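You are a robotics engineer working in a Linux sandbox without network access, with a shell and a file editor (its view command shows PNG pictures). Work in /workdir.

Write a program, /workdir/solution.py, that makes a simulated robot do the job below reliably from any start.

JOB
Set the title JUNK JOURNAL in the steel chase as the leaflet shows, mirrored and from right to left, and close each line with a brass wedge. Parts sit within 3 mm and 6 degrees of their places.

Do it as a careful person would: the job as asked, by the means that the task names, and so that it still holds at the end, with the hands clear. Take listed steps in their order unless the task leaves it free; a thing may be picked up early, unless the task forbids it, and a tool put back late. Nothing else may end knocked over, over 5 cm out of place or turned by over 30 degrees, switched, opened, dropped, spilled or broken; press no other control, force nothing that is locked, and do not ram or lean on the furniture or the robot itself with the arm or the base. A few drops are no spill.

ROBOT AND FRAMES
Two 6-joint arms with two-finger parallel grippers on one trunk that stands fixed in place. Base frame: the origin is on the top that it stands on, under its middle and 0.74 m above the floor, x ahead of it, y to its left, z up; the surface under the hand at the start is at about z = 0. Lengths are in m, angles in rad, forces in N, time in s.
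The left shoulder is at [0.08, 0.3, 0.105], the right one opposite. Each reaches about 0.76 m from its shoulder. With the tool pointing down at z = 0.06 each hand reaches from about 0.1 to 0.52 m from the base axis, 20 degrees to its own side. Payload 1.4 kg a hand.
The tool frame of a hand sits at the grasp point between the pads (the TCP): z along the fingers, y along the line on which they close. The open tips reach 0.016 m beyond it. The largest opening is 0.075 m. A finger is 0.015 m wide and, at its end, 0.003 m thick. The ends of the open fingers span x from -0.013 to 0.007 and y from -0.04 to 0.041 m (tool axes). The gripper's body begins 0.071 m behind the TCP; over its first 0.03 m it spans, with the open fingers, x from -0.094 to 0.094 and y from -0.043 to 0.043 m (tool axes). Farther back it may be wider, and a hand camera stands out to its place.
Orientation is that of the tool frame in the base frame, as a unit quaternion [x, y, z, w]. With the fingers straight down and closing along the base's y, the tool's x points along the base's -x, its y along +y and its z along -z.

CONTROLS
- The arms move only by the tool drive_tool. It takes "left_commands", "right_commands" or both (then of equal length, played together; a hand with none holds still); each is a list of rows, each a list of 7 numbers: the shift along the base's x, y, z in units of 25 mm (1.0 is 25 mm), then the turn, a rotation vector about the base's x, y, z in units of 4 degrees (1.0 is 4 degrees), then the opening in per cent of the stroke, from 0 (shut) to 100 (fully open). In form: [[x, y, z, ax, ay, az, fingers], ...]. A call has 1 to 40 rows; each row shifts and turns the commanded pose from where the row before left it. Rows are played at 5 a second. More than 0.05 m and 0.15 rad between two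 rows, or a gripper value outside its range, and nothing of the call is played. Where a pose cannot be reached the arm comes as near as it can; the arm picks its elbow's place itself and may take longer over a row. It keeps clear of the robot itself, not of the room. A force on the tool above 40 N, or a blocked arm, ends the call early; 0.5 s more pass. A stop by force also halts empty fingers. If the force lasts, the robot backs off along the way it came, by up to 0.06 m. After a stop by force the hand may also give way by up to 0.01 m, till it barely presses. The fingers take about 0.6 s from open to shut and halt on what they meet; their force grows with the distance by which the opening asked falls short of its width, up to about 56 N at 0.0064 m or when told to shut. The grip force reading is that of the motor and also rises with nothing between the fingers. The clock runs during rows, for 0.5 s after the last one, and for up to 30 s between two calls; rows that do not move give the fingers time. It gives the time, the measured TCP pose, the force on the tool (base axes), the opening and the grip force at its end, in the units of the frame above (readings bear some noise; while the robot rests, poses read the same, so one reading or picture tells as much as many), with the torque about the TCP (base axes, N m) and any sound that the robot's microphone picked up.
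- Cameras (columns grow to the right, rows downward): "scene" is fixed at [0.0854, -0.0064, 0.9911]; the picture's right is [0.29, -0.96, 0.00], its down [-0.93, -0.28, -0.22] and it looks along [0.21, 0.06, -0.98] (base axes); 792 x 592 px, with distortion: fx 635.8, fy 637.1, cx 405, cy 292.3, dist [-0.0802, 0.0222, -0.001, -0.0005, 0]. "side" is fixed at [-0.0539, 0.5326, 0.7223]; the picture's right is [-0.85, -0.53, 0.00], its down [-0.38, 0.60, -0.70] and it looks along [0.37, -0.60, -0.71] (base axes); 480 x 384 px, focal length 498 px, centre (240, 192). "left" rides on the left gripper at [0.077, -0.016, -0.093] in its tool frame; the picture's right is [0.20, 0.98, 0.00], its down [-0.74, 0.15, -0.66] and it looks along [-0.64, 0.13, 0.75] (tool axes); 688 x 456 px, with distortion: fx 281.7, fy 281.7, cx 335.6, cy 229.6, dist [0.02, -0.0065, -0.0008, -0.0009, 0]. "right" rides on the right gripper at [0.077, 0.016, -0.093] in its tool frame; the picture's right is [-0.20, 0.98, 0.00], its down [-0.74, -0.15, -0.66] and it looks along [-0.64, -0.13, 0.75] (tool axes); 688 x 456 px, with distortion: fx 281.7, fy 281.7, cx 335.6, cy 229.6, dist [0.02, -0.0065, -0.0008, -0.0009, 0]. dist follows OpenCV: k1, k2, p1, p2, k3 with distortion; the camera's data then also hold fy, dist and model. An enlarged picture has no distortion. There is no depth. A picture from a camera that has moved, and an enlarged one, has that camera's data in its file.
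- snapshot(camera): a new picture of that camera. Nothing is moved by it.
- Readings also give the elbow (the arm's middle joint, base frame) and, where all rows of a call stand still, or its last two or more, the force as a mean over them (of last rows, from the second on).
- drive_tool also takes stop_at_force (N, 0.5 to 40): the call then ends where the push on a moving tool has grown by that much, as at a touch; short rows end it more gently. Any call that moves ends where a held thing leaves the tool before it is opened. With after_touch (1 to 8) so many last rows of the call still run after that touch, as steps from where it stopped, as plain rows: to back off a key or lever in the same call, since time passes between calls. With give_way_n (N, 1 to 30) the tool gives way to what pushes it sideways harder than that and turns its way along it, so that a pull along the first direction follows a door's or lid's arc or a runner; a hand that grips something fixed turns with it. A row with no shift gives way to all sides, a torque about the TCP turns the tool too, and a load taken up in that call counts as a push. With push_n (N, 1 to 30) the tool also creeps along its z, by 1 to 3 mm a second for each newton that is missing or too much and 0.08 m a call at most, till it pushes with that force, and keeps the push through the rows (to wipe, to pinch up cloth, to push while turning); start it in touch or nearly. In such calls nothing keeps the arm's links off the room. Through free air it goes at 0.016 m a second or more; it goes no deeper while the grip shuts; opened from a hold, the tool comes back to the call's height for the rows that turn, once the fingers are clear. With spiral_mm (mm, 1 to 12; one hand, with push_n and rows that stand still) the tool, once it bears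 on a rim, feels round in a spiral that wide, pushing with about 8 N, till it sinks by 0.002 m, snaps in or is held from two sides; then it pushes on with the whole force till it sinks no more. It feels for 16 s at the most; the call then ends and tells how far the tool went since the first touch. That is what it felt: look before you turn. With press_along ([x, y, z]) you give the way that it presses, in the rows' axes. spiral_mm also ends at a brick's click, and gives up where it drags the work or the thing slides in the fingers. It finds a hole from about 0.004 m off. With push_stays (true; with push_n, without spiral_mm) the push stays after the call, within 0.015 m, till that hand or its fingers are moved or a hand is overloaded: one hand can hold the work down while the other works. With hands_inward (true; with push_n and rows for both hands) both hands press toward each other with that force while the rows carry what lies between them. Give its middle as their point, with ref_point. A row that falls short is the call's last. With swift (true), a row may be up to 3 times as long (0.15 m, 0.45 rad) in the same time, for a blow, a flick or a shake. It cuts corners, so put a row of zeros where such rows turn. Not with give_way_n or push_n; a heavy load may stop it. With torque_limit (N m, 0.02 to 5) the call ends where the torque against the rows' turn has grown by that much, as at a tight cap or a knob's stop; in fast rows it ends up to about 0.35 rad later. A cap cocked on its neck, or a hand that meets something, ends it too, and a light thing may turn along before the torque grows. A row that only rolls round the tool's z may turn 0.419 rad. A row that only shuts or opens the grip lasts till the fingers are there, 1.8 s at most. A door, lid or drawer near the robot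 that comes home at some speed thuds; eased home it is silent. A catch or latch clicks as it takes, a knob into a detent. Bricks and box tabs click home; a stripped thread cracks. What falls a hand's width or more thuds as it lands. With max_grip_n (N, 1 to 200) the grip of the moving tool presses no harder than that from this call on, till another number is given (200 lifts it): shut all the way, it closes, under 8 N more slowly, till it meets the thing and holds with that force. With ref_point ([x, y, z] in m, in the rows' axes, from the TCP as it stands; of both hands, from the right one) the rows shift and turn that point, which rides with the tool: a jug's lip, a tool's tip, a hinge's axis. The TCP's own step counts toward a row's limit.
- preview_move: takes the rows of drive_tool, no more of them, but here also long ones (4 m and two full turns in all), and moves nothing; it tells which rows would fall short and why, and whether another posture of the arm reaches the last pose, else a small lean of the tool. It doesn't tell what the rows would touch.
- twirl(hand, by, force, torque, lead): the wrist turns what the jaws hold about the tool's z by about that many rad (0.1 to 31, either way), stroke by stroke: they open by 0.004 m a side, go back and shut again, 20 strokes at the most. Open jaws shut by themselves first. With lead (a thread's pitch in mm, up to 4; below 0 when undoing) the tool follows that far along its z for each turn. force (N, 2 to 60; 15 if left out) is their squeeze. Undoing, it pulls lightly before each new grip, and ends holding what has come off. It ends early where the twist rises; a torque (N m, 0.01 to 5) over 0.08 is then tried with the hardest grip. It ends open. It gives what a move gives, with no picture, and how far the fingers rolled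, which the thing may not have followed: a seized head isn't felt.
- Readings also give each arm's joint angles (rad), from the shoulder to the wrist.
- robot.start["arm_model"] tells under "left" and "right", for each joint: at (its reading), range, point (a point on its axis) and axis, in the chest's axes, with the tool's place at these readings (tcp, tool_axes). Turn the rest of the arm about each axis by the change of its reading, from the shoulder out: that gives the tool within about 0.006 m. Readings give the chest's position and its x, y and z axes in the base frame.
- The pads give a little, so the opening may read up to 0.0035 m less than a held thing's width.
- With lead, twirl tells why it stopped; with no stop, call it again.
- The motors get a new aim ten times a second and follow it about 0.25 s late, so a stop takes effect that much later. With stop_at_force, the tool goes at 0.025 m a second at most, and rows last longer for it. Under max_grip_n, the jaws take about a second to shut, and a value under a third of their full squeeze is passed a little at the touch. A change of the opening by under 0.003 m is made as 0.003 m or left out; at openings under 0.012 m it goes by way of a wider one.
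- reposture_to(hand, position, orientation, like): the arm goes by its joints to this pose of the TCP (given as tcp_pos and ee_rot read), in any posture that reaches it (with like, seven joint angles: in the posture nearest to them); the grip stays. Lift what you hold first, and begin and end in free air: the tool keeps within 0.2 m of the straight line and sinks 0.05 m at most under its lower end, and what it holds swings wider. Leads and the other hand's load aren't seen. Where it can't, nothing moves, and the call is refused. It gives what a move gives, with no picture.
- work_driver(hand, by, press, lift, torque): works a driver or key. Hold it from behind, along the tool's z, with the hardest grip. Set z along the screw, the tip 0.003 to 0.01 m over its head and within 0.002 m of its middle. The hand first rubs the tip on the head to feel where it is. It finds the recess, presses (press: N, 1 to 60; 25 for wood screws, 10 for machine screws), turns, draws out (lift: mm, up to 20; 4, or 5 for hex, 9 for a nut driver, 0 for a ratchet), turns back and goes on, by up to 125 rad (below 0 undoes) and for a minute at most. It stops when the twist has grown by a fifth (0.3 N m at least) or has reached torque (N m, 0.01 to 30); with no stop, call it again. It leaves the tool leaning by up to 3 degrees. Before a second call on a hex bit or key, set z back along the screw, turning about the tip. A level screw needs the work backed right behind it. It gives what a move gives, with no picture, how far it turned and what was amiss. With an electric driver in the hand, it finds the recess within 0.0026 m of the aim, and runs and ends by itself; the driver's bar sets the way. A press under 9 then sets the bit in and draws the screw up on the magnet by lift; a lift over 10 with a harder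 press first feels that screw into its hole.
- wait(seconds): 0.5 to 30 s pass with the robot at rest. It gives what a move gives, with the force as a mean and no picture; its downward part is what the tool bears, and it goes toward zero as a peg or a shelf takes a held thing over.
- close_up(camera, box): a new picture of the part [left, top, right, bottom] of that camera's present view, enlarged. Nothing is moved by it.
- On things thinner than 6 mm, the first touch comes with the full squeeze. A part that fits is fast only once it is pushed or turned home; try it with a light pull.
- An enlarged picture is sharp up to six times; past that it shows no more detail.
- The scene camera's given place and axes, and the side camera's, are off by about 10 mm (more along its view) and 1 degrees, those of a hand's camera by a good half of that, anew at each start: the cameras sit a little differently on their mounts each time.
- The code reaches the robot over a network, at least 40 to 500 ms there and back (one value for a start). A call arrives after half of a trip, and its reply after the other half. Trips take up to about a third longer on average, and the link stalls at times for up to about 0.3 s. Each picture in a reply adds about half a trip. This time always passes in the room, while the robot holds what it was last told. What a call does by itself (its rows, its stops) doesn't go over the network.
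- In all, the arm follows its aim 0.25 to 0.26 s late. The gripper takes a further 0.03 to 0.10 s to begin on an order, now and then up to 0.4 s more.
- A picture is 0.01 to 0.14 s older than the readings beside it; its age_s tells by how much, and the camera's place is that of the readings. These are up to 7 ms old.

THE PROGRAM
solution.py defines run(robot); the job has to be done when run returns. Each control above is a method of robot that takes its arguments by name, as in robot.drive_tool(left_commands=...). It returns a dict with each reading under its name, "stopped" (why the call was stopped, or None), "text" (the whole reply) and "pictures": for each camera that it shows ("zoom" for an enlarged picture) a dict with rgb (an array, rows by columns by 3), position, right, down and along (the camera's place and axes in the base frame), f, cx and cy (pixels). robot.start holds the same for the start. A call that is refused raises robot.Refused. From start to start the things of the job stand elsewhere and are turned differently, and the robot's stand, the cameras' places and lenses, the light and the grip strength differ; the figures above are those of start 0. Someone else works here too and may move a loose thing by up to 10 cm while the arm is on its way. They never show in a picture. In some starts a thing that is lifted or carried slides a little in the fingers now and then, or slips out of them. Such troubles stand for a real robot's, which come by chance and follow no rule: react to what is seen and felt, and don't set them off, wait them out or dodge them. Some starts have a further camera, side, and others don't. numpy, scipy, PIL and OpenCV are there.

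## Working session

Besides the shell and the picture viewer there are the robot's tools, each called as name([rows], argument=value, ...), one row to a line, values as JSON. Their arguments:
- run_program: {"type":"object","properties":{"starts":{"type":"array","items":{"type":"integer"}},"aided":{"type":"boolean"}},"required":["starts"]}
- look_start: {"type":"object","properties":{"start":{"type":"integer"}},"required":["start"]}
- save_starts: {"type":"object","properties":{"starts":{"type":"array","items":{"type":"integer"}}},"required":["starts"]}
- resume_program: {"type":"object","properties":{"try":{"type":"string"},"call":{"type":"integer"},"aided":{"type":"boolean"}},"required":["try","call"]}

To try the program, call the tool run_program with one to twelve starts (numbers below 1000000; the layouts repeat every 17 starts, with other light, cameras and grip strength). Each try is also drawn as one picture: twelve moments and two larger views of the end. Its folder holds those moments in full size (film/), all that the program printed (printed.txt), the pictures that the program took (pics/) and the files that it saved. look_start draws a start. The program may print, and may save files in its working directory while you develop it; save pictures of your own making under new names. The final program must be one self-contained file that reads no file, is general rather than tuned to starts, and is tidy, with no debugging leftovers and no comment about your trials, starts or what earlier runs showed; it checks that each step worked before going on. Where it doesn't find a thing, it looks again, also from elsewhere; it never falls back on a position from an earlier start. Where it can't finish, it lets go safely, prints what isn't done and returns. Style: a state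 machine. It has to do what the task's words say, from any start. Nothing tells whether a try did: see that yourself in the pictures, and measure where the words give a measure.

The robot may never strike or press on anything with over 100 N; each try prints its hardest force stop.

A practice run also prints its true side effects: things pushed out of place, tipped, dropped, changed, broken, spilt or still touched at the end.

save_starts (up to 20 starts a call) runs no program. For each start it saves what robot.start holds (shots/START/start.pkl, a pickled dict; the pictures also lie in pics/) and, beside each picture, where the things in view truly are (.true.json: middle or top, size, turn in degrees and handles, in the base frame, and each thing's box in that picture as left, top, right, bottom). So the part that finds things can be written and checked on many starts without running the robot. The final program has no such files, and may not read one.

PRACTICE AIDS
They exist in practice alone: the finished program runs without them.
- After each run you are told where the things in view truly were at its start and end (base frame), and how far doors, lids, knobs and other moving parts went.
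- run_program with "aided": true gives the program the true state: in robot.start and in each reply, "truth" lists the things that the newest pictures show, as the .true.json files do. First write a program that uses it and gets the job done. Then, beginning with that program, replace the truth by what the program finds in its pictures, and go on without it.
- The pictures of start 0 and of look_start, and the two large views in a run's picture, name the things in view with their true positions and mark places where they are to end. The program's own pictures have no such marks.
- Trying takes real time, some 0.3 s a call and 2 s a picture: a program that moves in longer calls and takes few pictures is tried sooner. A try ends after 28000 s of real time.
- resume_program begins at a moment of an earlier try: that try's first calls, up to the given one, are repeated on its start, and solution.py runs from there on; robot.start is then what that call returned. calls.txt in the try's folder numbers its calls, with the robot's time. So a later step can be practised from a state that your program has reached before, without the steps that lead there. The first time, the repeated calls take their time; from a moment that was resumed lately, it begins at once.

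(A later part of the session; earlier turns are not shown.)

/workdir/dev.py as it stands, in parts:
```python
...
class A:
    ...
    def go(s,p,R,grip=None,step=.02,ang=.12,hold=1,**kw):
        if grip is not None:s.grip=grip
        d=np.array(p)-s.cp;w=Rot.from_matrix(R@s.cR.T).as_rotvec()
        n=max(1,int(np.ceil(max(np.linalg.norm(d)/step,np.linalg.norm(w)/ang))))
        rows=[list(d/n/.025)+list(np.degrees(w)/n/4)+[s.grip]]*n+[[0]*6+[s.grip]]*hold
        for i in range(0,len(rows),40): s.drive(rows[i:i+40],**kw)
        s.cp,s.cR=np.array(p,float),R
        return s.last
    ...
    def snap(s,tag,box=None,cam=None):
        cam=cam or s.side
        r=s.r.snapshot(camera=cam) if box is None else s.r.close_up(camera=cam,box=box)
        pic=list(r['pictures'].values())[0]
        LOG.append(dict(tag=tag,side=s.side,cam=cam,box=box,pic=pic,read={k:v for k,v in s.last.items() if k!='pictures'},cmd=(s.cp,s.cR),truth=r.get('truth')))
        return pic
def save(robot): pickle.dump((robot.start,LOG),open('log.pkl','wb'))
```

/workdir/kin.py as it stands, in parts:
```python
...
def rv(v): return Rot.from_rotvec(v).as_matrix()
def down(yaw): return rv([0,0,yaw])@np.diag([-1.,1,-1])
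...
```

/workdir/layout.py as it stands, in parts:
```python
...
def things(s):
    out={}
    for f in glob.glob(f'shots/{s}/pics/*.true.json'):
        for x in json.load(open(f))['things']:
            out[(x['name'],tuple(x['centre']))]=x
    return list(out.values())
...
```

View /workdir/pics/a.png

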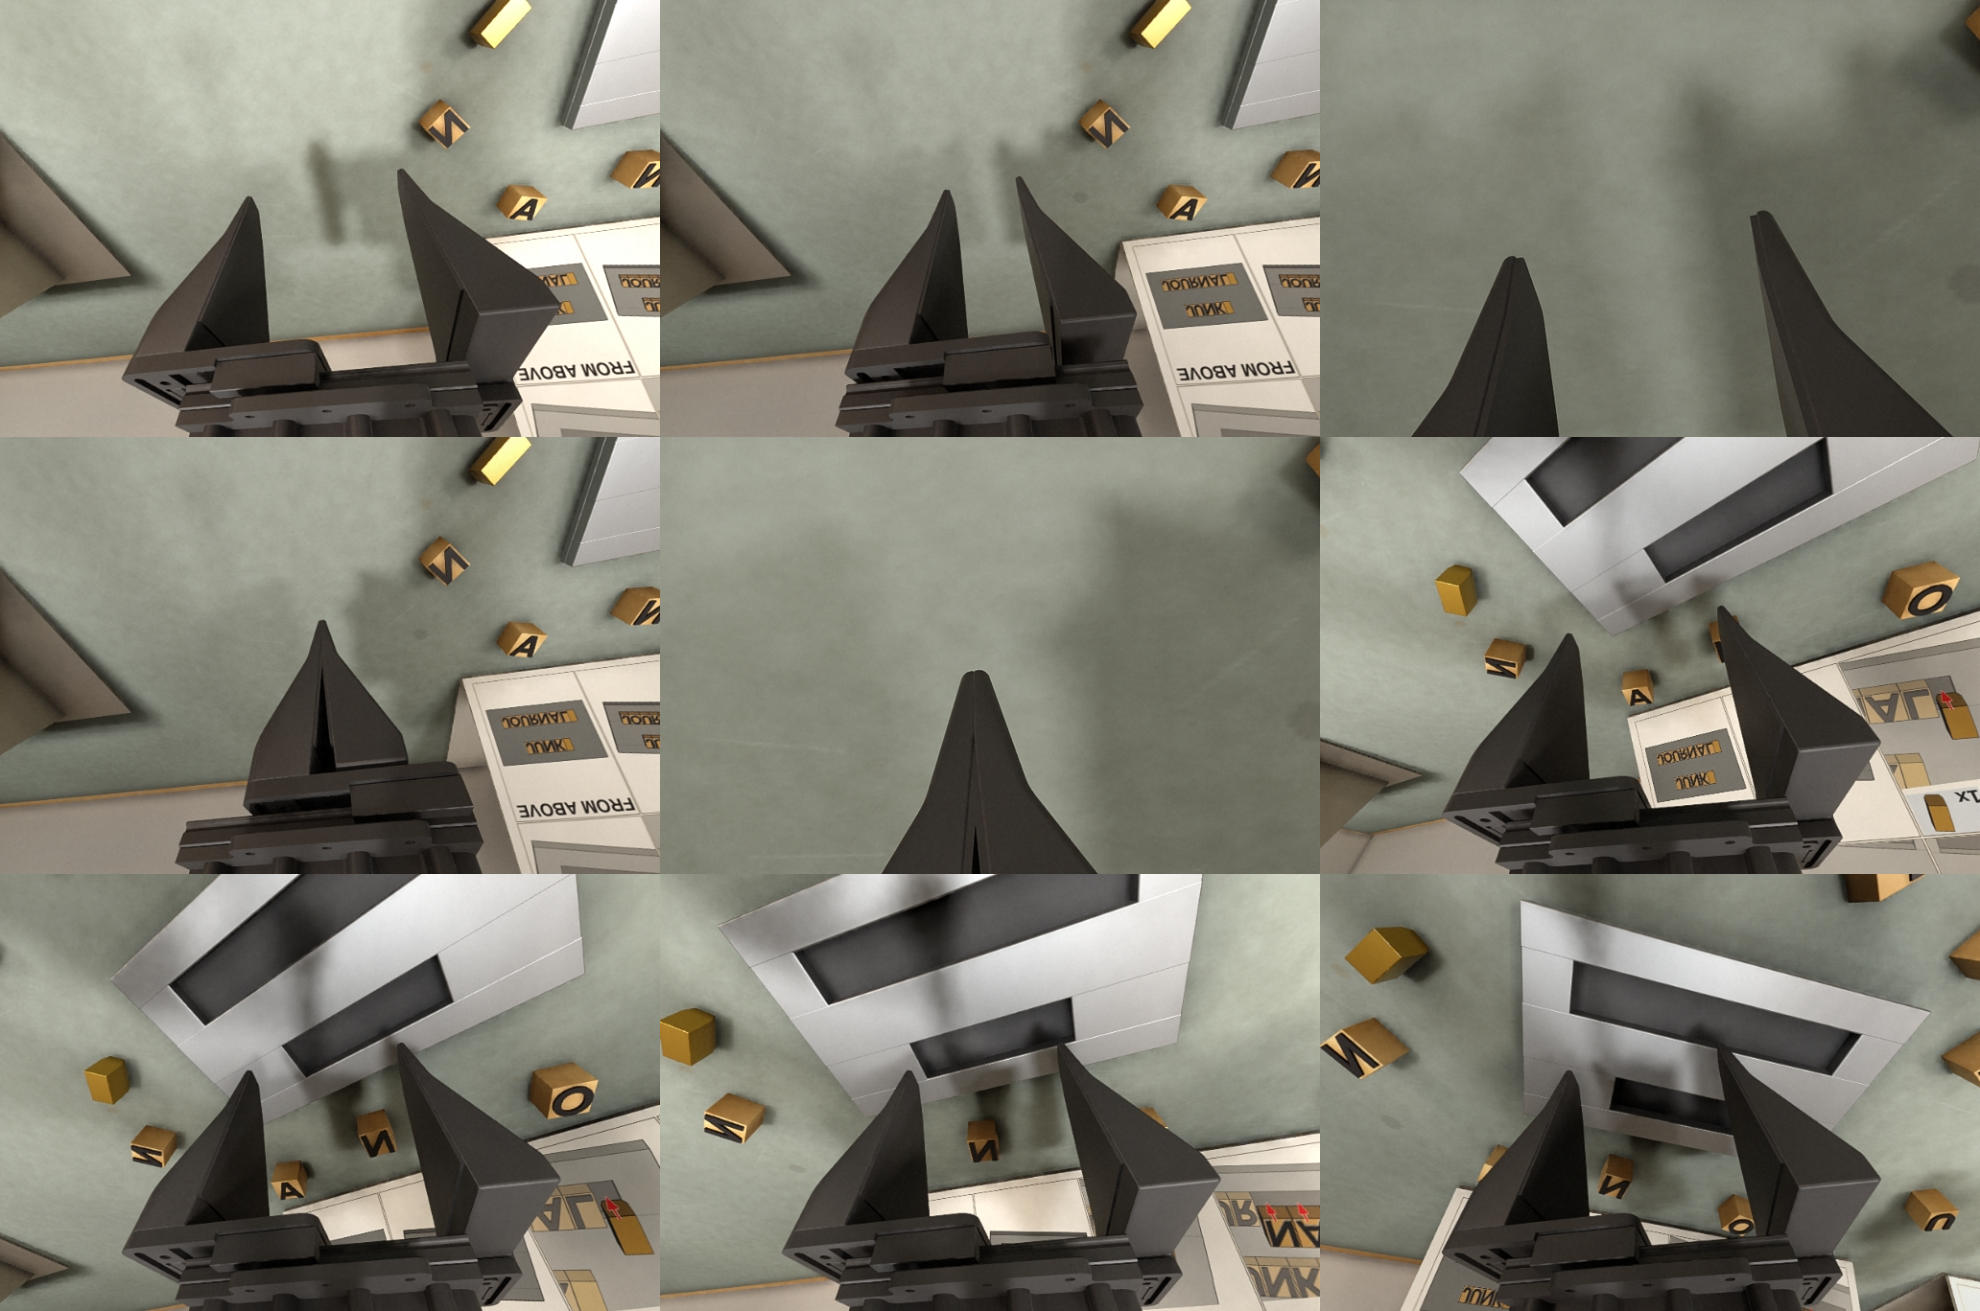

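```bash
cd /workdir; python3 -c "
import pickle,cv2,numpy as np
st,L=pickle.load(open('runs/005_start5/log.pkl','rb'))
for i in (9,10,22):
  print(i,L[i]['cmd'][0]);print('\n'.join(x for x in L[i]['read']['text'].split('\n') if not x.startswith(('chest','left_w','right_w','left_el','right_el'))))
"; cat runs/005_start5/calls.txt | sed -n 14,28p
```

```text
9 [ 0.39619078 -0.0112606   0.06      ]
time: 18.7
left_tcp_pos: [0.3964, 0.2948, 0.1209]
left_ee_rot: [0.0, 1.0, -0.003, -0.004]
left_force: [-0.4, 0.2, 0.2]
left_mean force: [-0.13, 0.19, -0.29]
left_opening: 0.075
left_grasp_force: 0.1
left_joint angles: [0.01, 0.433, 0.0, 1.314, 1.403, 1.564, 0.009]
right_tcp_pos: [0.3965, -0.0141, 0.0618]
right_ee_rot: [0.172, 0.984, 0.01, -0.042]
right_force: [-2.3, -2.3, 0.0]
right_mean force: [-3.4, -2.45, -0.81]
right_opening: 0.075
right_grasp_force: 0.1
right_joint angles: [0.597, 0.888, 0.0, 0.82, 1.48, 1.497, 0.941]
right joints allow a turn about the tool's z of: [1.047, -0.175]
10 [0.338 0.059 0.07 ]
time: 20.4
left_tcp_pos: [0.3964, 0.2948, 0.1209]
left_ee_rot: [0.0, 1.0, -0.003, -0.004]
left_force: [0.1, 0.2, -0.2]
left_opening: 0.075
left_grasp_force: 0.1
left_joint angles: [0.01, 0.433, 0.0, 1.314, 1.403, 1.564, 0.009]
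right_tcp_pos: [0.3946, 0.0041, 0.0616]
right_ee_rot: [0.037, 0.999, 0.025, -0.016]
right_force: [-1.8, -1.9, -0.4]
right_opening: 0.075
right_grasp_force: 0.0
right_joint angles: [0.651, 0.934, 0.0, 0.728, 1.475, 1.511, 0.726]
right hand out of reach, approached as far as the arm can: row 3 (row 3: joint 4 at its end (1 is at the shoulder); short by 0.003 m and 0.052 rad)
right joints allow a turn about the tool's z of: [1.222, 0.0]
22 [ 0.338 -0.051  0.08 ]
time: 51.2
left_tcp_pos: [0.3395, -0.0488, 0.0814]
left_ee_rot: [0.702, 0.71, -0.038, 0.037]
left_force: [-0.6, 1.5, -0.3]
left_mean force: [-0.81, 1.18, -0.17]
left_opening: 0.0748
left_grasp_force: 0.0
left_joint angles: [0.93, 0.815, 0.0, 0.84, 1.401, 1.508, -0.628]
right_tcp_pos: [0.4157, -0.3516, 0.0704]
right_ee_rot: [0.726, 0.686, 0.054, -0.016]
right_force: [0.2, 0.0, -0.9]
right_mean force: [0.68, -0.14, 0.04]
right_opening: 0.075
right_grasp_force: 0.1
right_joint angles: [-0.314, 0.356, 0.0, 1.644, 1.119, 1.459, 1.316]
left joints allow a turn about the tool's z of: [1.396, -2.793]
14 13.0 s close_up
15 16.8 s drive_tool
16 17.0 s snapshot
17 18.7 s drive_tool
18 18.9 s snapshot
19 20.4 s drive_tool
20 20.6 s snapshot
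21 22.8 s drive_tool
22 22.9 s snapshot
23 24.2 s drive_tool
24 24.4 s snapshot
25 25.3 s drive_tool
26 29.8 s drive_tool
27 31.5 s drive_tool
28 31.7 s snapshot
```

```bash
cd /workdir
cat > meas.py <<'E'
import numpy as np, cv2, json
im=cv2.imread('runs/003_start0/pics/005_zoom.png').astype(np.float32)
g=im.mean(2)
from scipy.ndimage import map_coordinates
def line(a,b,r=5):
    a=np.array(a,float);b=np.array(b,float);t=(b-a)/np.linalg.norm(b-a);n=np.array([-t[1],t[0]])
    P=[]
    s=np.arange(-r,r+.01,.25)
    for u in np.linspace(.12,.88,30):
        c=a+(b-a)*u
        pr=np.mean([map_coordinates(g,((c+k*t)[None]+s[:,None]*n).T[::-1],order=1) for k in (-2,-1,0,1,2)],0)
        d=np.abs(pr[4:]-pr[:-4]);i=d.argmax();w=d[max(i-4,0):i+5]**2
        P.append(c+n*(s[2:-2][max(i-4,0):i+5]@w/w.sum()))
    v=cv2.fitLine(np.float32(P),cv2.DIST_HUBER,0,.01,.01).ravel()
    return np.cross([v[2],v[3],1],[v[2]+v[0],v[3]+v[1],1])
def quad(q):
    L=[line(q[i],q[(i+1)%4]) for i in range(4)]
    X=np.array([np.cross(L[i-1],L[i]) for i in range(4)]);return X[:,:2]/X[:,2:]
o=quad([(320,32),(587,105),(461,552),(183,472)])
H=cv2.getPerspectiveTransform(np.float32(o),np.float32([(105,62.5),(105,-62.5),(-105,-62.5),(-105,62.5)]))
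for q in ([(323,159),(381,174),(321,377),(262,360)],[(473,129),(532,145),(436,483),(374,467)]):
    print(cv2.perspectiveTransform(np.float32(quad(q))[None],H)[0].round(2))
E
python3 meas.py
```

```text
[[ 48.1   44.08]
 [ 48.09  16.54]
 [-48.2   16.51]
 [-48.21  44.09]]
[[ 79.93 -16.52]
 [ 79.93 -44.02]
 [-80.13 -44.03]
 [-80.11 -16.49]]
```

save_starts(starts=[17,18,19,20,21,22,23,24,25,26,27,28,29,30,31,32,33,34,35,36])

```text
shots/17: start.pkl, pics/000_scene.true.json, pics/000_right.true.json, pics/000_left.true.json, pics/000_side.true.json
shots/18: start.pkl, pics/000_scene.true.json, pics/000_right.true.json, pics/000_left.true.json, pics/000_side.true.json
shots/19: start.pkl, pics/000_scene.true.json, pics/000_right.true.json, pics/000_left.true.json, pics/000_side.true.json
shots/20: start.pkl, pics/000_scene.true.json, pics/000_right.true.json, pics/000_left.true.json, pics/000_side.true.json
shots/21: start.pkl, pics/000_scene.true.json, pics/000_right.true.json, pics/000_left.true.json, pics/000_side.true.json
shots/22: start.pkl, pics/000_scene.true.json, pics/000_right.true.json, pics/000_left.true.json, pics/000_side.true.json
shots/23: start.pkl, pics/000_scene.true.json, pics/000_right.true.json, pics/000_left.true.json, pics/000_side.true.json
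shots/24: start.pkl, pics/000_scene.true.json, pics/000_right.true.json, pics/000_left.true.json, pics/000_side.true.json
shots/25: start.pkl, pics/000_scene.true.json, pics/000_right.true.json, pics/000_left.true.json, pics/000_side.true.json
shots/26: start.pkl, pics/000_scene.true.json, pics/000_right.true.json, pics/000_left.true.json, pics/000_side.true.json
shots/27: start.pkl, pics/000_scene.true.json, pics/000_right.true.json, pics/000_left.true.json, pics/000_side.true.json
shots/28: start.pkl, pics/000_scene.true.json, pics/000_right.true.json, pics/000_left.true.json, pics/000_side.true.json
shots/29: start.pkl, pics/000_scene.true.json, pics/000_right.true.json, pics/000_left.true.json, pics/000_side.true.json
shots/30: start.pkl, pics/000_scene.true.json, pics/000_right.true.json, pics/000_left.true.json, pics/000_side.true.json
shots/31: start.pkl, pics/000_scene.true.json, pics/000_right.true.json, pics/000_left.true.json, pics/000_side.true.json
shots/32: start.pkl, pics/000_scene.true.json, pics/000_right.true.json, pics/000_left.true.json, pics/000_side.true.json
shots/33: start.pkl, pics/000_scene.true.json, pics/000_right.true.json, pics/000_left.true.json, pics/000_side.true.json
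shots/34: start.pkl, pics/000_scene.true.json, pics/000_right.true.json, pics/000_left.true.json, pics/000_side.true.json
shots/35: start.pkl, pics/000_scene.true.json, pics/000_right.true.json, pics/000_left.true.json, pics/000_side.true.json
shots/36: start.pkl, pics/000_scene.true.json, pics/000_right.true.json, pics/000_left.true.json, pics/000_side.true.json
```

```bash
cd /workdir; cat > survey2.py <<'E'
import pickle, json, numpy as np, cv2
from layout import things
for s in range(17,37):
    d=pickle.load(open(f'shots/{s}/start.pkl','rb'))
    p=d['pictures']
    c=[x for x in things(s) if 'chase' in x['name']][0]
    print(s,d['right_tcp_pos'],c['centre'],c['yaw'],[(k,np.round(p[k]['position'],2).tolist(),p[k]['f']) for k in p if k in('scene','side')], p['right']['f'],p['right']['rgb'].shape)
E
python3 survey2.py
cat > solution.py <<'E'
import sys; sys.path.insert(0,'/workdir')
from dev import *
def run(robot):
    a=A(robot,'right')
    a.go(a.cp,a.cR,grip=0,hold=4)
    a.go([.42,-.22,.11],down(0.2)@rv([0,-.25,0]),hold=3)
    a.snap('x')
    for y in (200,260,320):
      for x in (380,480,560):
        a.snap('z',[x,y,x+120,y+80])
    save(robot)
E
```

```text
17 [0.3981, -0.2959, 0.124] [0.361, 0.056, 0.008] 1.0 [('scene', [-0.11, 0.56, 1.14], 733.5), ('side', [0.11, -0.08, 0.99], 429.6)] 281.7 (456, 688, 3)
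18 [0.3972, -0.2956, 0.1241] [0.401, 0.037, 0.008] 172.0 [('scene', [-0.13, -0.7, 1.03], 733.5), ('side', [0.11, -0.03, 0.98], 352.2)] 281.7 (456, 688, 3)
19 [0.1601, -0.5402, 0.1239] [0.378, -0.223, 0.008] -89.0 [('scene', [-0.37, 0.72, 0.94], 733.5), ('side', [-0.08, 0.23, 1.37], 512.7)] 281.7 (456, 688, 3)
20 [0.3959, -0.2955, 0.1251] [0.353, -0.095, 0.008] -91.0 [('scene', [-0.03, 0.44, 0.86], 733.5), ('side', [0.37, 0.32, 1.35], 527.5)] 281.7 (456, 688, 3)
21 [0.1615, -0.5418, 0.1243] [0.39, -0.335, 0.008] -99.0 [('scene', [0.07, 0.45, 0.91], 598.4), ('side', [0.23, -0.22, 1.13], 371.1)] 281.7 (456, 688, 3)
22 [0.3978, -0.2954, 0.1241] [0.368, -0.001, 0.008] -88.0 [('scene', [0.16, -0.12, 0.96], 728.2), ('side', [0.51, 0.25, 1.28], 527.5)] 281.7 (456, 688, 3)
23 [0.3974, -0.2956, 0.1243] [0.45, -0.019, 0.008] 89.0 [('scene', [0.18, -0.24, 0.89], 629.8), ('side', [-0.01, 0.24, 1.21], 527.5)] 281.7 (456, 688, 3)
24 [0.3975, -0.2961, 0.1243] [0.378, -0.246, 0.008] -89.0 [('scene', [0.12, -0.89, 0.6], 676.1), ('side', [-0.21, -0.12, 1.32], 527.5)] 281.7 (456, 688, 3)
25 [0.3962, -0.2957, 0.129] [0.332, -0.027, 0.008] -89.0 [('scene', [-0.13, -0.52, 0.62], 733.5), ('side', [-0.4, -0.85, 1.28], 527.5)] 281.7 (456, 688, 3)
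26 [0.0868, -0.6397, 0.1278] [0.381, -0.413, 0.008] -88.0 [('scene', [-0.1, 0.51, 0.7], 733.5), ('side', [0.05, -0.49, 1.08], 483.7)] 281.7 (456, 688, 3)
27 [0.3959, -0.2957, 0.1248] [0.366, 0.0, 0.008] -88.0 [('scene', [-0.1, 0.46, 0.83], 692.6), ('side', [0.11, -0.11, 1.03], 430.5)] 281.7 (456, 688, 3)
28 [0.1614, -0.5407, 0.1239] [0.387, -0.312, 0.008] -87.0 [('scene', [-0.13, 0.39, 0.82], 733.5), ('side', [0.52, -0.11, 1.11], 527.5)] 281.7 (456, 688, 3)
29 [0.3978, -0.2956, 0.1247] [0.353, 0.062, 0.008] -77.0 [('scene', [-0.09, -0.63, 0.57], 706.9), ('side', [-0.03, 0.08, 0.94], 406.0)] 281.7 (456, 688, 3)
30 [0.3965, -0.2954, 0.1246] [0.389, -0.005, 0.008] 1.0 [('scene', [-0.15, 0.46, 0.77], 733.5), ('side', [0.36, 0.12, 1.02], 420.6)] 281.7 (456, 688, 3)
31 [0.3963, -0.2958, 0.124] [0.38, -0.331, 0.008] -87.0 [('scene', [-0.23, -0.74, 0.63], 719.7), ('side', [0.48, -0.31, 1.41], 527.5)] 281.7 (456, 688, 3)
32 [0.3973, -0.2954, 0.1248] [0.383, 0.0, 0.008] -92.0 [('scene', [-0.16, 0.51, 0.71], 733.5), ('side', [-0.07, -0.06, 0.96], 453.9)] 281.7 (456, 688, 3)
33 [0.3991, -0.2956, 0.1242] [0.394, -0.02, 0.008] -96.0 [('scene', [-0.09, 0.4, 0.73], 680.3), ('side', [0.0, -0.01, 1.29], 527.5)] 281.7 (456, 688, 3)
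34 [0.3987, -0.2962, 0.1242] [0.361, 0.056, 0.008] 1.0 [('scene', [-0.19, 0.5, 0.65], 733.5), ('side', [0.06, 0.03, 0.98], 424.7)] 281.7 (456, 688, 3)
35 [0.3971, -0.2953, 0.1244] [0.401, 0.037, 0.008] 172.0 [('scene', [-0.05, -0.08, 0.93], 528.0), ('side', [0.33, 0.16, 1.33], 527.5)] 281.7 (456, 688, 3)
36 [0.1602, -0.5401, 0.1241] [0.378, -0.223, 0.008] -89.0 [('scene', [-0.23, 0.39, 0.8], 717.6), ('side', [0.09, -0.23, 1.09], 437.9)] 281.7 (456, 688, 3)
```

run_program(starts=[5], aided=true)

```text
start 5: the program ran to its end; ended at 7 s after 12 calls; force stops 0; side effects: none; picture: runs/007_start5/film.png
truly, at the start (base frame, m): type chase middle [0.368, -0.001, 0.008], turned -88.0 degrees; letter j block middle [0.104, -0.047, 0.012], turned 118.0 degrees; letter u block middle [0.316, 0.158, 0.012], turned -113.0 degrees; letter n block middle [0.484, -0.028, 0.012], turned -96.0 degrees; letter k block middle [0.276, 0.217, 0.012], turned -41.0 degrees; brass wedge middle [0.252, -0.173, 0.011], turned 99.0 degrees; letter j block middle [0.256, 0.036, 0.012], turned -44.0 degrees; letter o block middle [0.502, 0.092, 0.012], turned -102.0 degrees; letter u block middle [0.443, 0.242, 0.012], turned -61.0 degrees; letter r block middle [0.268, 0.115, 0.012], turned 71.0 degrees; letter n block middle [0.412, -0.201, 0.012], turned -48.0 degrees; letter a block middle [0.502, -0.122, 0.012], turned 73.0 degrees; letter l block middle [0.251, -0.072, 0.012], turned 0.0 degrees; brass wedge middle [0.35, -0.174, 0.011], turned 45.0 degrees; purple ticket pack middle [0.257, 0.395, 0.007], turned -87.0 degrees; green ticket pack middle [0.257, 0.469, 0.007], turned -94.0 degrees
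truly, at the end (base frame, m): type chase middle [0.368, -0.001, 0.008], turned -88.0 degrees; letter j block middle [0.104, -0.047, 0.012], turned 118.0 degrees; letter u block middle [0.316, 0.158, 0.012], turned -113.0 degrees; letter n block middle [0.484, -0.028, 0.012], turned -96.0 degrees; letter k block middle [0.276, 0.217, 0.012], turned -41.0 degrees; brass wedge middle [0.252, -0.173, 0.011], turned 99.0 degrees; letter j block middle [0.256, 0.036, 0.012], turned -44.0 degrees; letter o block middle [0.502, 0.092, 0.012], turned -102.0 degrees; letter u block middle [0.443, 0.242, 0.012], turned -61.0 degrees; letter r block middle [0.268, 0.115, 0.012], turned 71.0 degrees; letter n block middle [0.412, -0.201, 0.012], turned -48.0 degrees; letter a block middle [0.502, -0.122, 0.012], turned 73.0 degrees; letter l block middle [0.251, -0.072, 0.012], turned 0.0 degrees; brass wedge middle [0.35, -0.174, 0.011], turned 45.0 degrees; purple ticket pack middle [0.257, 0.395, 0.007], turned -87.0 degrees; green ticket pack middle [0.257, 0.469, 0.007], turned -94.0 degrees
```

```bash
cd /workdir; python3 -c "
import pickle,cv2,numpy as np
st,L=pickle.load(open('runs/007_start5/log.pkl','rb'))
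I=[cv2.resize(L[i]['pic']['rgb'][:,:,::-1],(400,265)) for i in range(10)]
cv2.imwrite('pics/a.png',np.hstack([cv2.resize(L[0]['pic']['rgb'][:,:,::-1],(688,795))[:,:]*0+np.vstack([L[0]['pic']['rgb'][:,:,::-1],np.zeros((339,688,3),np.uint8)]),np.vstack([np.hstack(I[k:k+3]) for k in (1,4,7)])]))
"
```

```text
(no output)
```

View /workdir/pics/a.png

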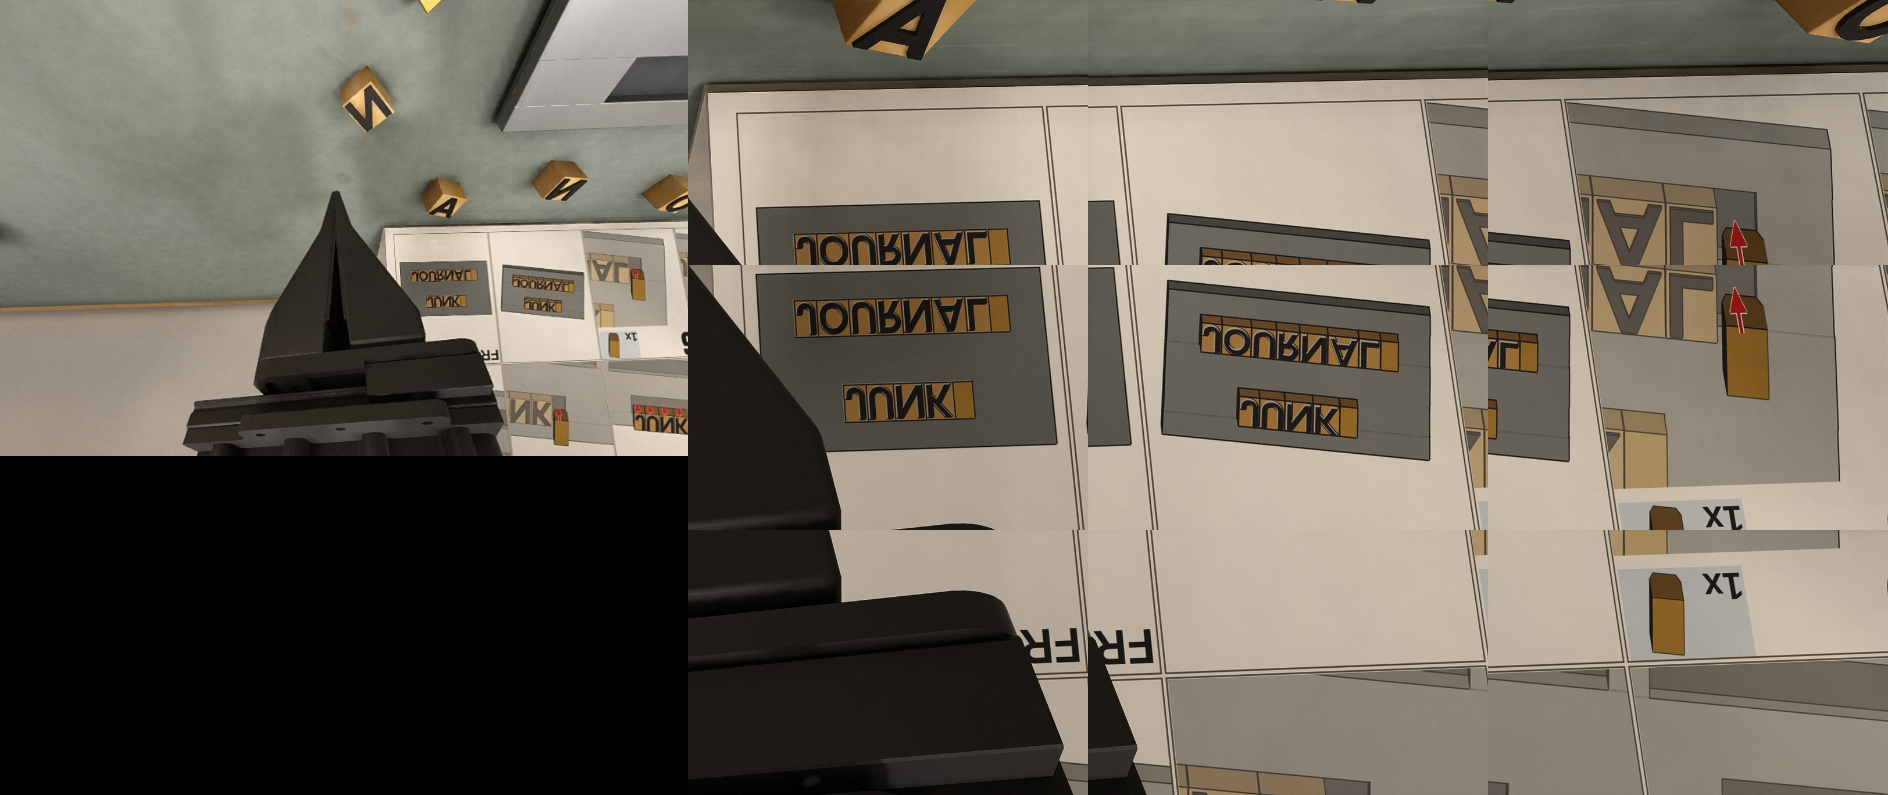

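```bash
cd /workdir; cat > meas2.py <<'E'
import pickle,cv2,numpy as np
exec(open('meas.py').read().split("o=quad")[0])
st,L=pickle.load(open('runs/007_start5/log.pkl','rb'))
im=L[4]['pic']['rgb'][:,:,::-1].copy(); g=im.astype(np.float32).mean(2)
k=688/400
q=np.array([(756-688,274-265),(1040-688,267-265),(1057-688,444-265),(762-688,451-265)])*k
print(q)
a=[line(q[0],q[1],4),line(q[1],q[2],4),line(q[2],q[2]+(q[3]-q[2])*.75,4),line(q[0]+(q[3]-q[0])*.45,q[0],4)]
X=np.array([np.cross(a[i-1],a[i]) for i in range(4)]);o=X[:,:2]/X[:,2:]
print(o)
S=9
H=cv2.getPerspectiveTransform(np.float32(o),np.float32([(210,125),(0,125),(0,0),(210,0)])*S)
w=cv2.warpPerspective(im,H,(210*S,125*S),flags=cv2.INTER_CUBIC)
for x in range(-100,101,5):
    for y in (128,430,690,995): cv2.line(w,((x+105)*S,y),((x+105)*S,y+(14 if x%10==0 else 7)),(255,255,255),1)
    if x%10==0: cv2.putText(w,str(x),((x+105)*S-12,560),0,.6,(255,255,255),1)
cv2.imwrite('pics/a.png',w[100:1030,180:1720])
from scipy.signal import find_peaks
G=w.astype(float)[:,:,2]
for y0,y1 in ((178,192),(390,402),(722,735),(935,948)):
    p=G[y0:y1].mean(0); i,_=find_peaks(-p,prominence=10); print((i/S-105).round(1))
E
python3 meas2.py
```

```text
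[[116.96  15.48]
 [605.44   3.44]
 [634.68 307.88]
 [127.28 319.92]]
[[115.53978634  14.53516516]
 [605.05734067   2.31422448]
 [635.80986206 306.31007841]
 [133.31018825 322.15894758]]
[-104.3  -47.1  -32.8  -27.4  -11.8   -9.2   10.4   14.1   30.1   33.2
   35.1   46.4]
[-104.3  -47.1  -32.8  -31.   -17.2  -11.8  -10.2   -6.3   -6.     5.
   10.3   17.3   20.    30.1   35.7   46.4]
[-1.043e+02 -7.870e+01 -6.440e+01 -4.970e+01 -4.690e+01 -3.270e+01
 -2.230e+01 -1.940e+01 -2.300e+00 -1.000e-01  1.630e+01  1.840e+01
  2.320e+01  3.410e+01  3.840e+01  5.070e+01  6.180e+01  6.680e+01
  7.800e+01  7.970e+01  1.043e+02]
[-104.3  -78.7  -64.6  -62.8  -47.   -45.3  -27.9  -22.3  -20.7   -5.6
   -0.2    1.7   13.    18.4   27.7   38.3   49.3   61.8   69.    77.9
   79.6  104.3]
```

View /workdir/pics/a.png

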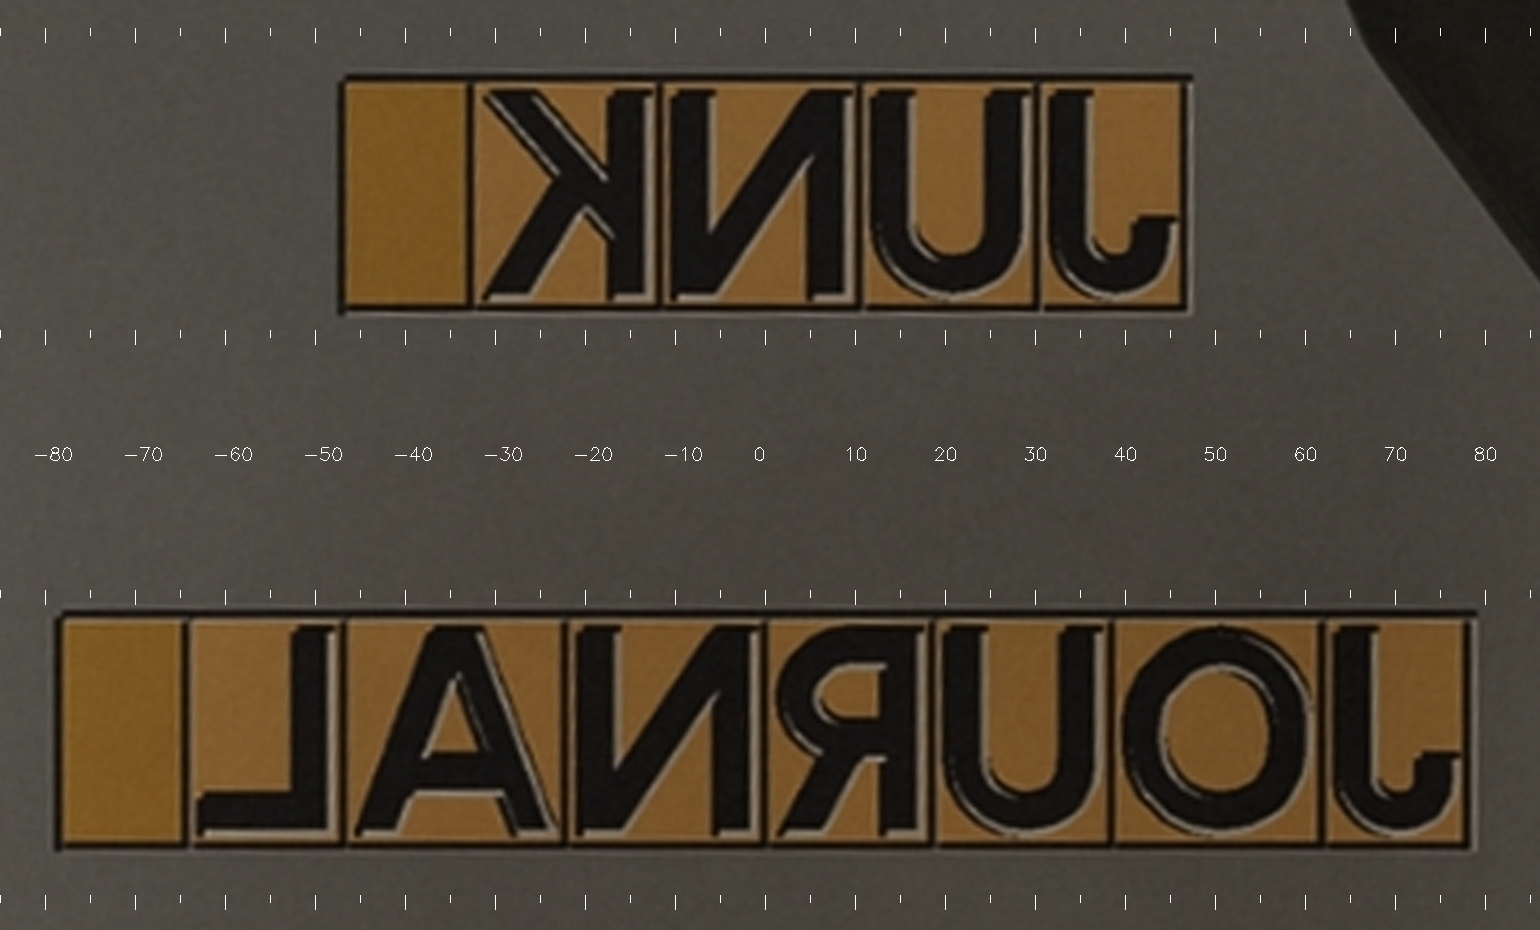

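```bash
cd /workdir
cat > vis0.py <<'E'
import numpy as np, cv2
from scipy.spatial.transform import Rotation as Rot
def rv(v): return cv2.Rodrigues(np.asarray(v,float))[0]
def lg(R): return Rot.from_matrix(R).as_rotvec()
def pose(R=None,p=(0,0,0)):
    T=np.eye(4)
    if R is not None:T[:3,:3]=R
    T[:3,3]=p;return T
inv=np.linalg.inv
def ap(T,P): return np.asarray(P)@T[:3,:3].T+T[:3,3]
def step(d): return pose(rv(d[3:]),d[:3])
def diff(T): return np.r_[T[:3,3],lg(T[:3,:3])]
class View:
    def __init__(s,pic):
        s.rgb=pic['rgb'];s.f=np.array([pic['f'],pic.get('fy',pic['f'])]);s.c=np.array([pic['cx'],pic['cy']])-.5
        s.dist=pic.get('dist')
        s.T=pose(Rot.from_matrix(np.array([pic['right'],pic['down'],pic['along']]).T).as_matrix(),pic['position'])
        s.img=np.log(cv2.GaussianBlur(s.rgb.astype(np.float32),(0,0),.7)+20)
    def proj(s,P):
        x=P[...,0]/P[...,2];y=P[...,1]/P[...,2]
        if s.dist is not None:
            k1,k2,p1,p2,k3=s.dist;r=x*x+y*y;g=1+r*(k1+r*(k2+r*k3))
            x,y=x*g+2*p1*x*y+p2*(r+2*x*x),y*g+p1*(r+2*y*y)+2*p2*x*y
        return np.stack([x,y],-1)*s.f+s.c
    def samp(s,uv):
        return cv2.remap(s.img,uv[...,0].astype(np.float32),uv[...,1].astype(np.float32),cv2.INTER_LINEAR,borderMode=cv2.BORDER_REPLICATE)
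def edges(v,Pc,Dc,r):
    u=v.proj(Pc);t=v.proj(Pc+1e-4*Dc)-u;t/=np.linalg.norm(t,axis=1)[:,None];n=t[:,::-1]*[1,-1]
    s=np.arange(-r-1,r+1.01,.5)
    pr=sum(v.samp(u[:,None]+s[None,:,None]*n[:,None]+k*t[:,None]) for k in (-1.5,0,1.5))/3
    d=pr[:,3:]-pr[:,:-3];s=(s[3:]+s[:-3])/2
    m=d.mean(2);g=np.sqrt(m**2+9*((d-m[...,None])**2).sum(2))
    i=(g*np.exp(-.5*(s/r)**2)).argmax(1).clip(1,len(s)-2);k=np.arange(len(u))
    a,b,c=g[k,i-1],g[k,i],g[k,i+1]
    o=s[i]+.5*np.clip(.5*(a-c)/np.minimum(a-2*b+c,-1e-6),-1,1)
    h,w=v.rgb.shape[:2]
    ok=(u[:,0]>3)&(u[:,0]<w-4)&(u[:,1]>3)&(u[:,1]<h-4)&(b>.04)&(Pc[:,2]>.02)
    return u+o[:,None]*n,n,ok
def poly(q,z,ds):
    P=[];D=[]
    for a,b in zip(q,np.roll(q,-1,0)):
        a=np.r_[a,z] if len(a)==2 else a;b=np.r_[b,z] if len(b)==2 else b
        l=np.linalg.norm(b-a);k=max(2,int(l/ds));u=(np.arange(k)+.5)/k
        P.append(a+u[:,None]*(b-a));D.append(np.tile((b-a)/l,(k,1)))
    return np.vstack(P),np.vstack(D)
def rect(x0,x1,y0,y1): return np.array([(x0,y0),(x1,y0),(x1,y1),(x0,y1)])
CH=[poly(r,.016,.004) for r in (rect(-.105,.105,-.0625,.0625),rect(-.04815,.04815,.0165,.044),rect(-.08,.08,-.044,-.0165))]
CP=np.vstack([c[0] for c in CH]);CD=np.vstack([c[1] for c in CH])
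def fit(v,T,P,D,rs=(24,16,10,6,4,3,3)):
    for r in rs:
        q,n,ok=edges(v,ap(T,P),D@T[:3,:3].T,r)
        for _ in range(4):
            res=lambda T:((v.proj(ap(T,P))-q)*n).sum(1)
            e=res(T);J=np.array([(res(T@step(np.eye(6)[k]*1e-5))-e)/1e-5 for k in range(6)]).T
            w=ok/(1+(e/(r/6))**2)**2
            H=J.T@(J*w[:,None])+np.diag([1e3]*3+[1e2]*3)
            T=T@step(-np.linalg.solve(H,J.T@(w*e)))
    return T,(ok&(np.abs(e)<1)).mean(),np.sqrt((w*e*e).sum()/w.sum())
def draw(v,T,P,im=None,col=(0,0,255)):
    im=v.rgb[:,:,::-1].copy() if im is None else im
    for u in v.proj(ap(T,P)):
        if np.all(np.abs(u)<3000): cv2.circle(im,(int(u[0]*16),int(u[1]*16)),14,col,-1,cv2.LINE_AA,4)
    return im
E
cat > t1.py <<'E'
from vis0 import *
import pickle,kin
np.set_printoptions(precision=2,suppress=True,linewidth=150)
st,L=pickle.load(open('runs/005_start5/log.pkl','rb'))
C=pose(rv([0,0,np.radians(-88)]),(.368,-.001,0))
I=[]
for l in L:
    if l['tag']!='chase':continue
    sd=l['side'];K=kin.Kin(st['arm_model'][sd],np.array(st['chest position']))
    q=np.array(l['read'][sd+'_joint angles'])[[0,1,3,4,5,6]]
    p,R,_=K.fk(q);Tt=pose(Rot.from_quat(l['read'][sd+'_ee_rot']).as_matrix(),l['read'][sd+'_tcp_pos'])
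    v=View(l['pic'])
    T,fr,rms=fit(v,inv(v.T)@C,CP,CD)
    M=inv(Tt)@v.T
    Ttrue=C@inv(T)@inv(M)
    print(sd,'fk',(p-Tt[:3,3])*1e3,'mount',M[:3,3]*1e3,np.degrees(lg(M[:3,:3])),'fit %.2f %.2f'%(fr,rms),'err',(Ttrue[:3,3]-Tt[:3,3])*1e3,np.degrees(lg(Ttrue[:3,:3]@Tt[:3,:3].T)))
    I.append(cv2.resize(draw(v,T,CP,draw(v,inv(v.T)@C,CP,col=(255,0,0))),(560,371)))
cv2.imwrite('pics/a.png',np.vstack([np.hstack(I[k:k+3]) for k in (0,3,6)]))
E
python3 t1.py
```

```text
right fk [0.03 0.41 0.12] mount [ 78.06  15.69 -92.58] [-29.44 -36.25  96.87] fit 0.43 0.28 err [ 0.91 -5.85  6.5 ] [-0.94  3.58  2.37]
right fk [-0.45  0.31 -0.1 ] mount [ 78.06  15.09 -92.64] [-29.52 -36.21  96.82] fit 0.49 0.24 err [ 1.76 17.56  5.85] [-1.98  2.07  1.58]
right fk [-0.47 -0.32 -0.62] mount [ 78.41  15.66 -92.55] [-29.46 -36.19  96.88] fit 0.66 0.27 err [ 2.2  -9.87  4.62] [-1.88  1.5   1.27]
right fk [-0.09  0.18 -0.06] mount [ 77.88  16.04 -92.86] [-29.57 -36.13  96.85] fit 0.77 0.22 err [  3.3 -11.    5.8] [-2.15  1.95  1.37]
right fk [-0.22 -0.17 -0.31] mount [ 77.15  16.18 -91.86] [-29.49 -36.18  96.81] fit 0.75 0.23 err [ 2.31 -7.63  6.66] [-2.48  2.    1.64]
left fk [-0.2   0.09  0.24] mount [ 77.78 -16.   -92.97] [-34.35 -27.99  74.77] fit 0.38 0.22 err [ 1.7   6.72 -4.27] [-0.24 -2.2   1.35]
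left fk [-0.34  0.08  0.06] mount [ 77.6  -16.59 -92.81] [-34.38 -27.99  74.75] fit 0.36 0.24 err [  5.35 -10.33  -6.42] [ 0.49 -2.31  1.91]
left fk [-0.62  0.1  -0.56] mount [ 77.26 -16.59 -92.92] [-34.31 -28.05  74.75] fit 0.45 0.25 err [  3.37 -11.9   -5.28] [ 0.67 -1.79  1.71]
left fk [-0.3 -0.3 -0.5] mount [ 76.75 -16.31 -93.02] [-34.32 -27.9   74.7 ] fit 0.51 0.26 err [ 3.14 -9.64 -5.87] [-0.58 -2.07  1.67]
```

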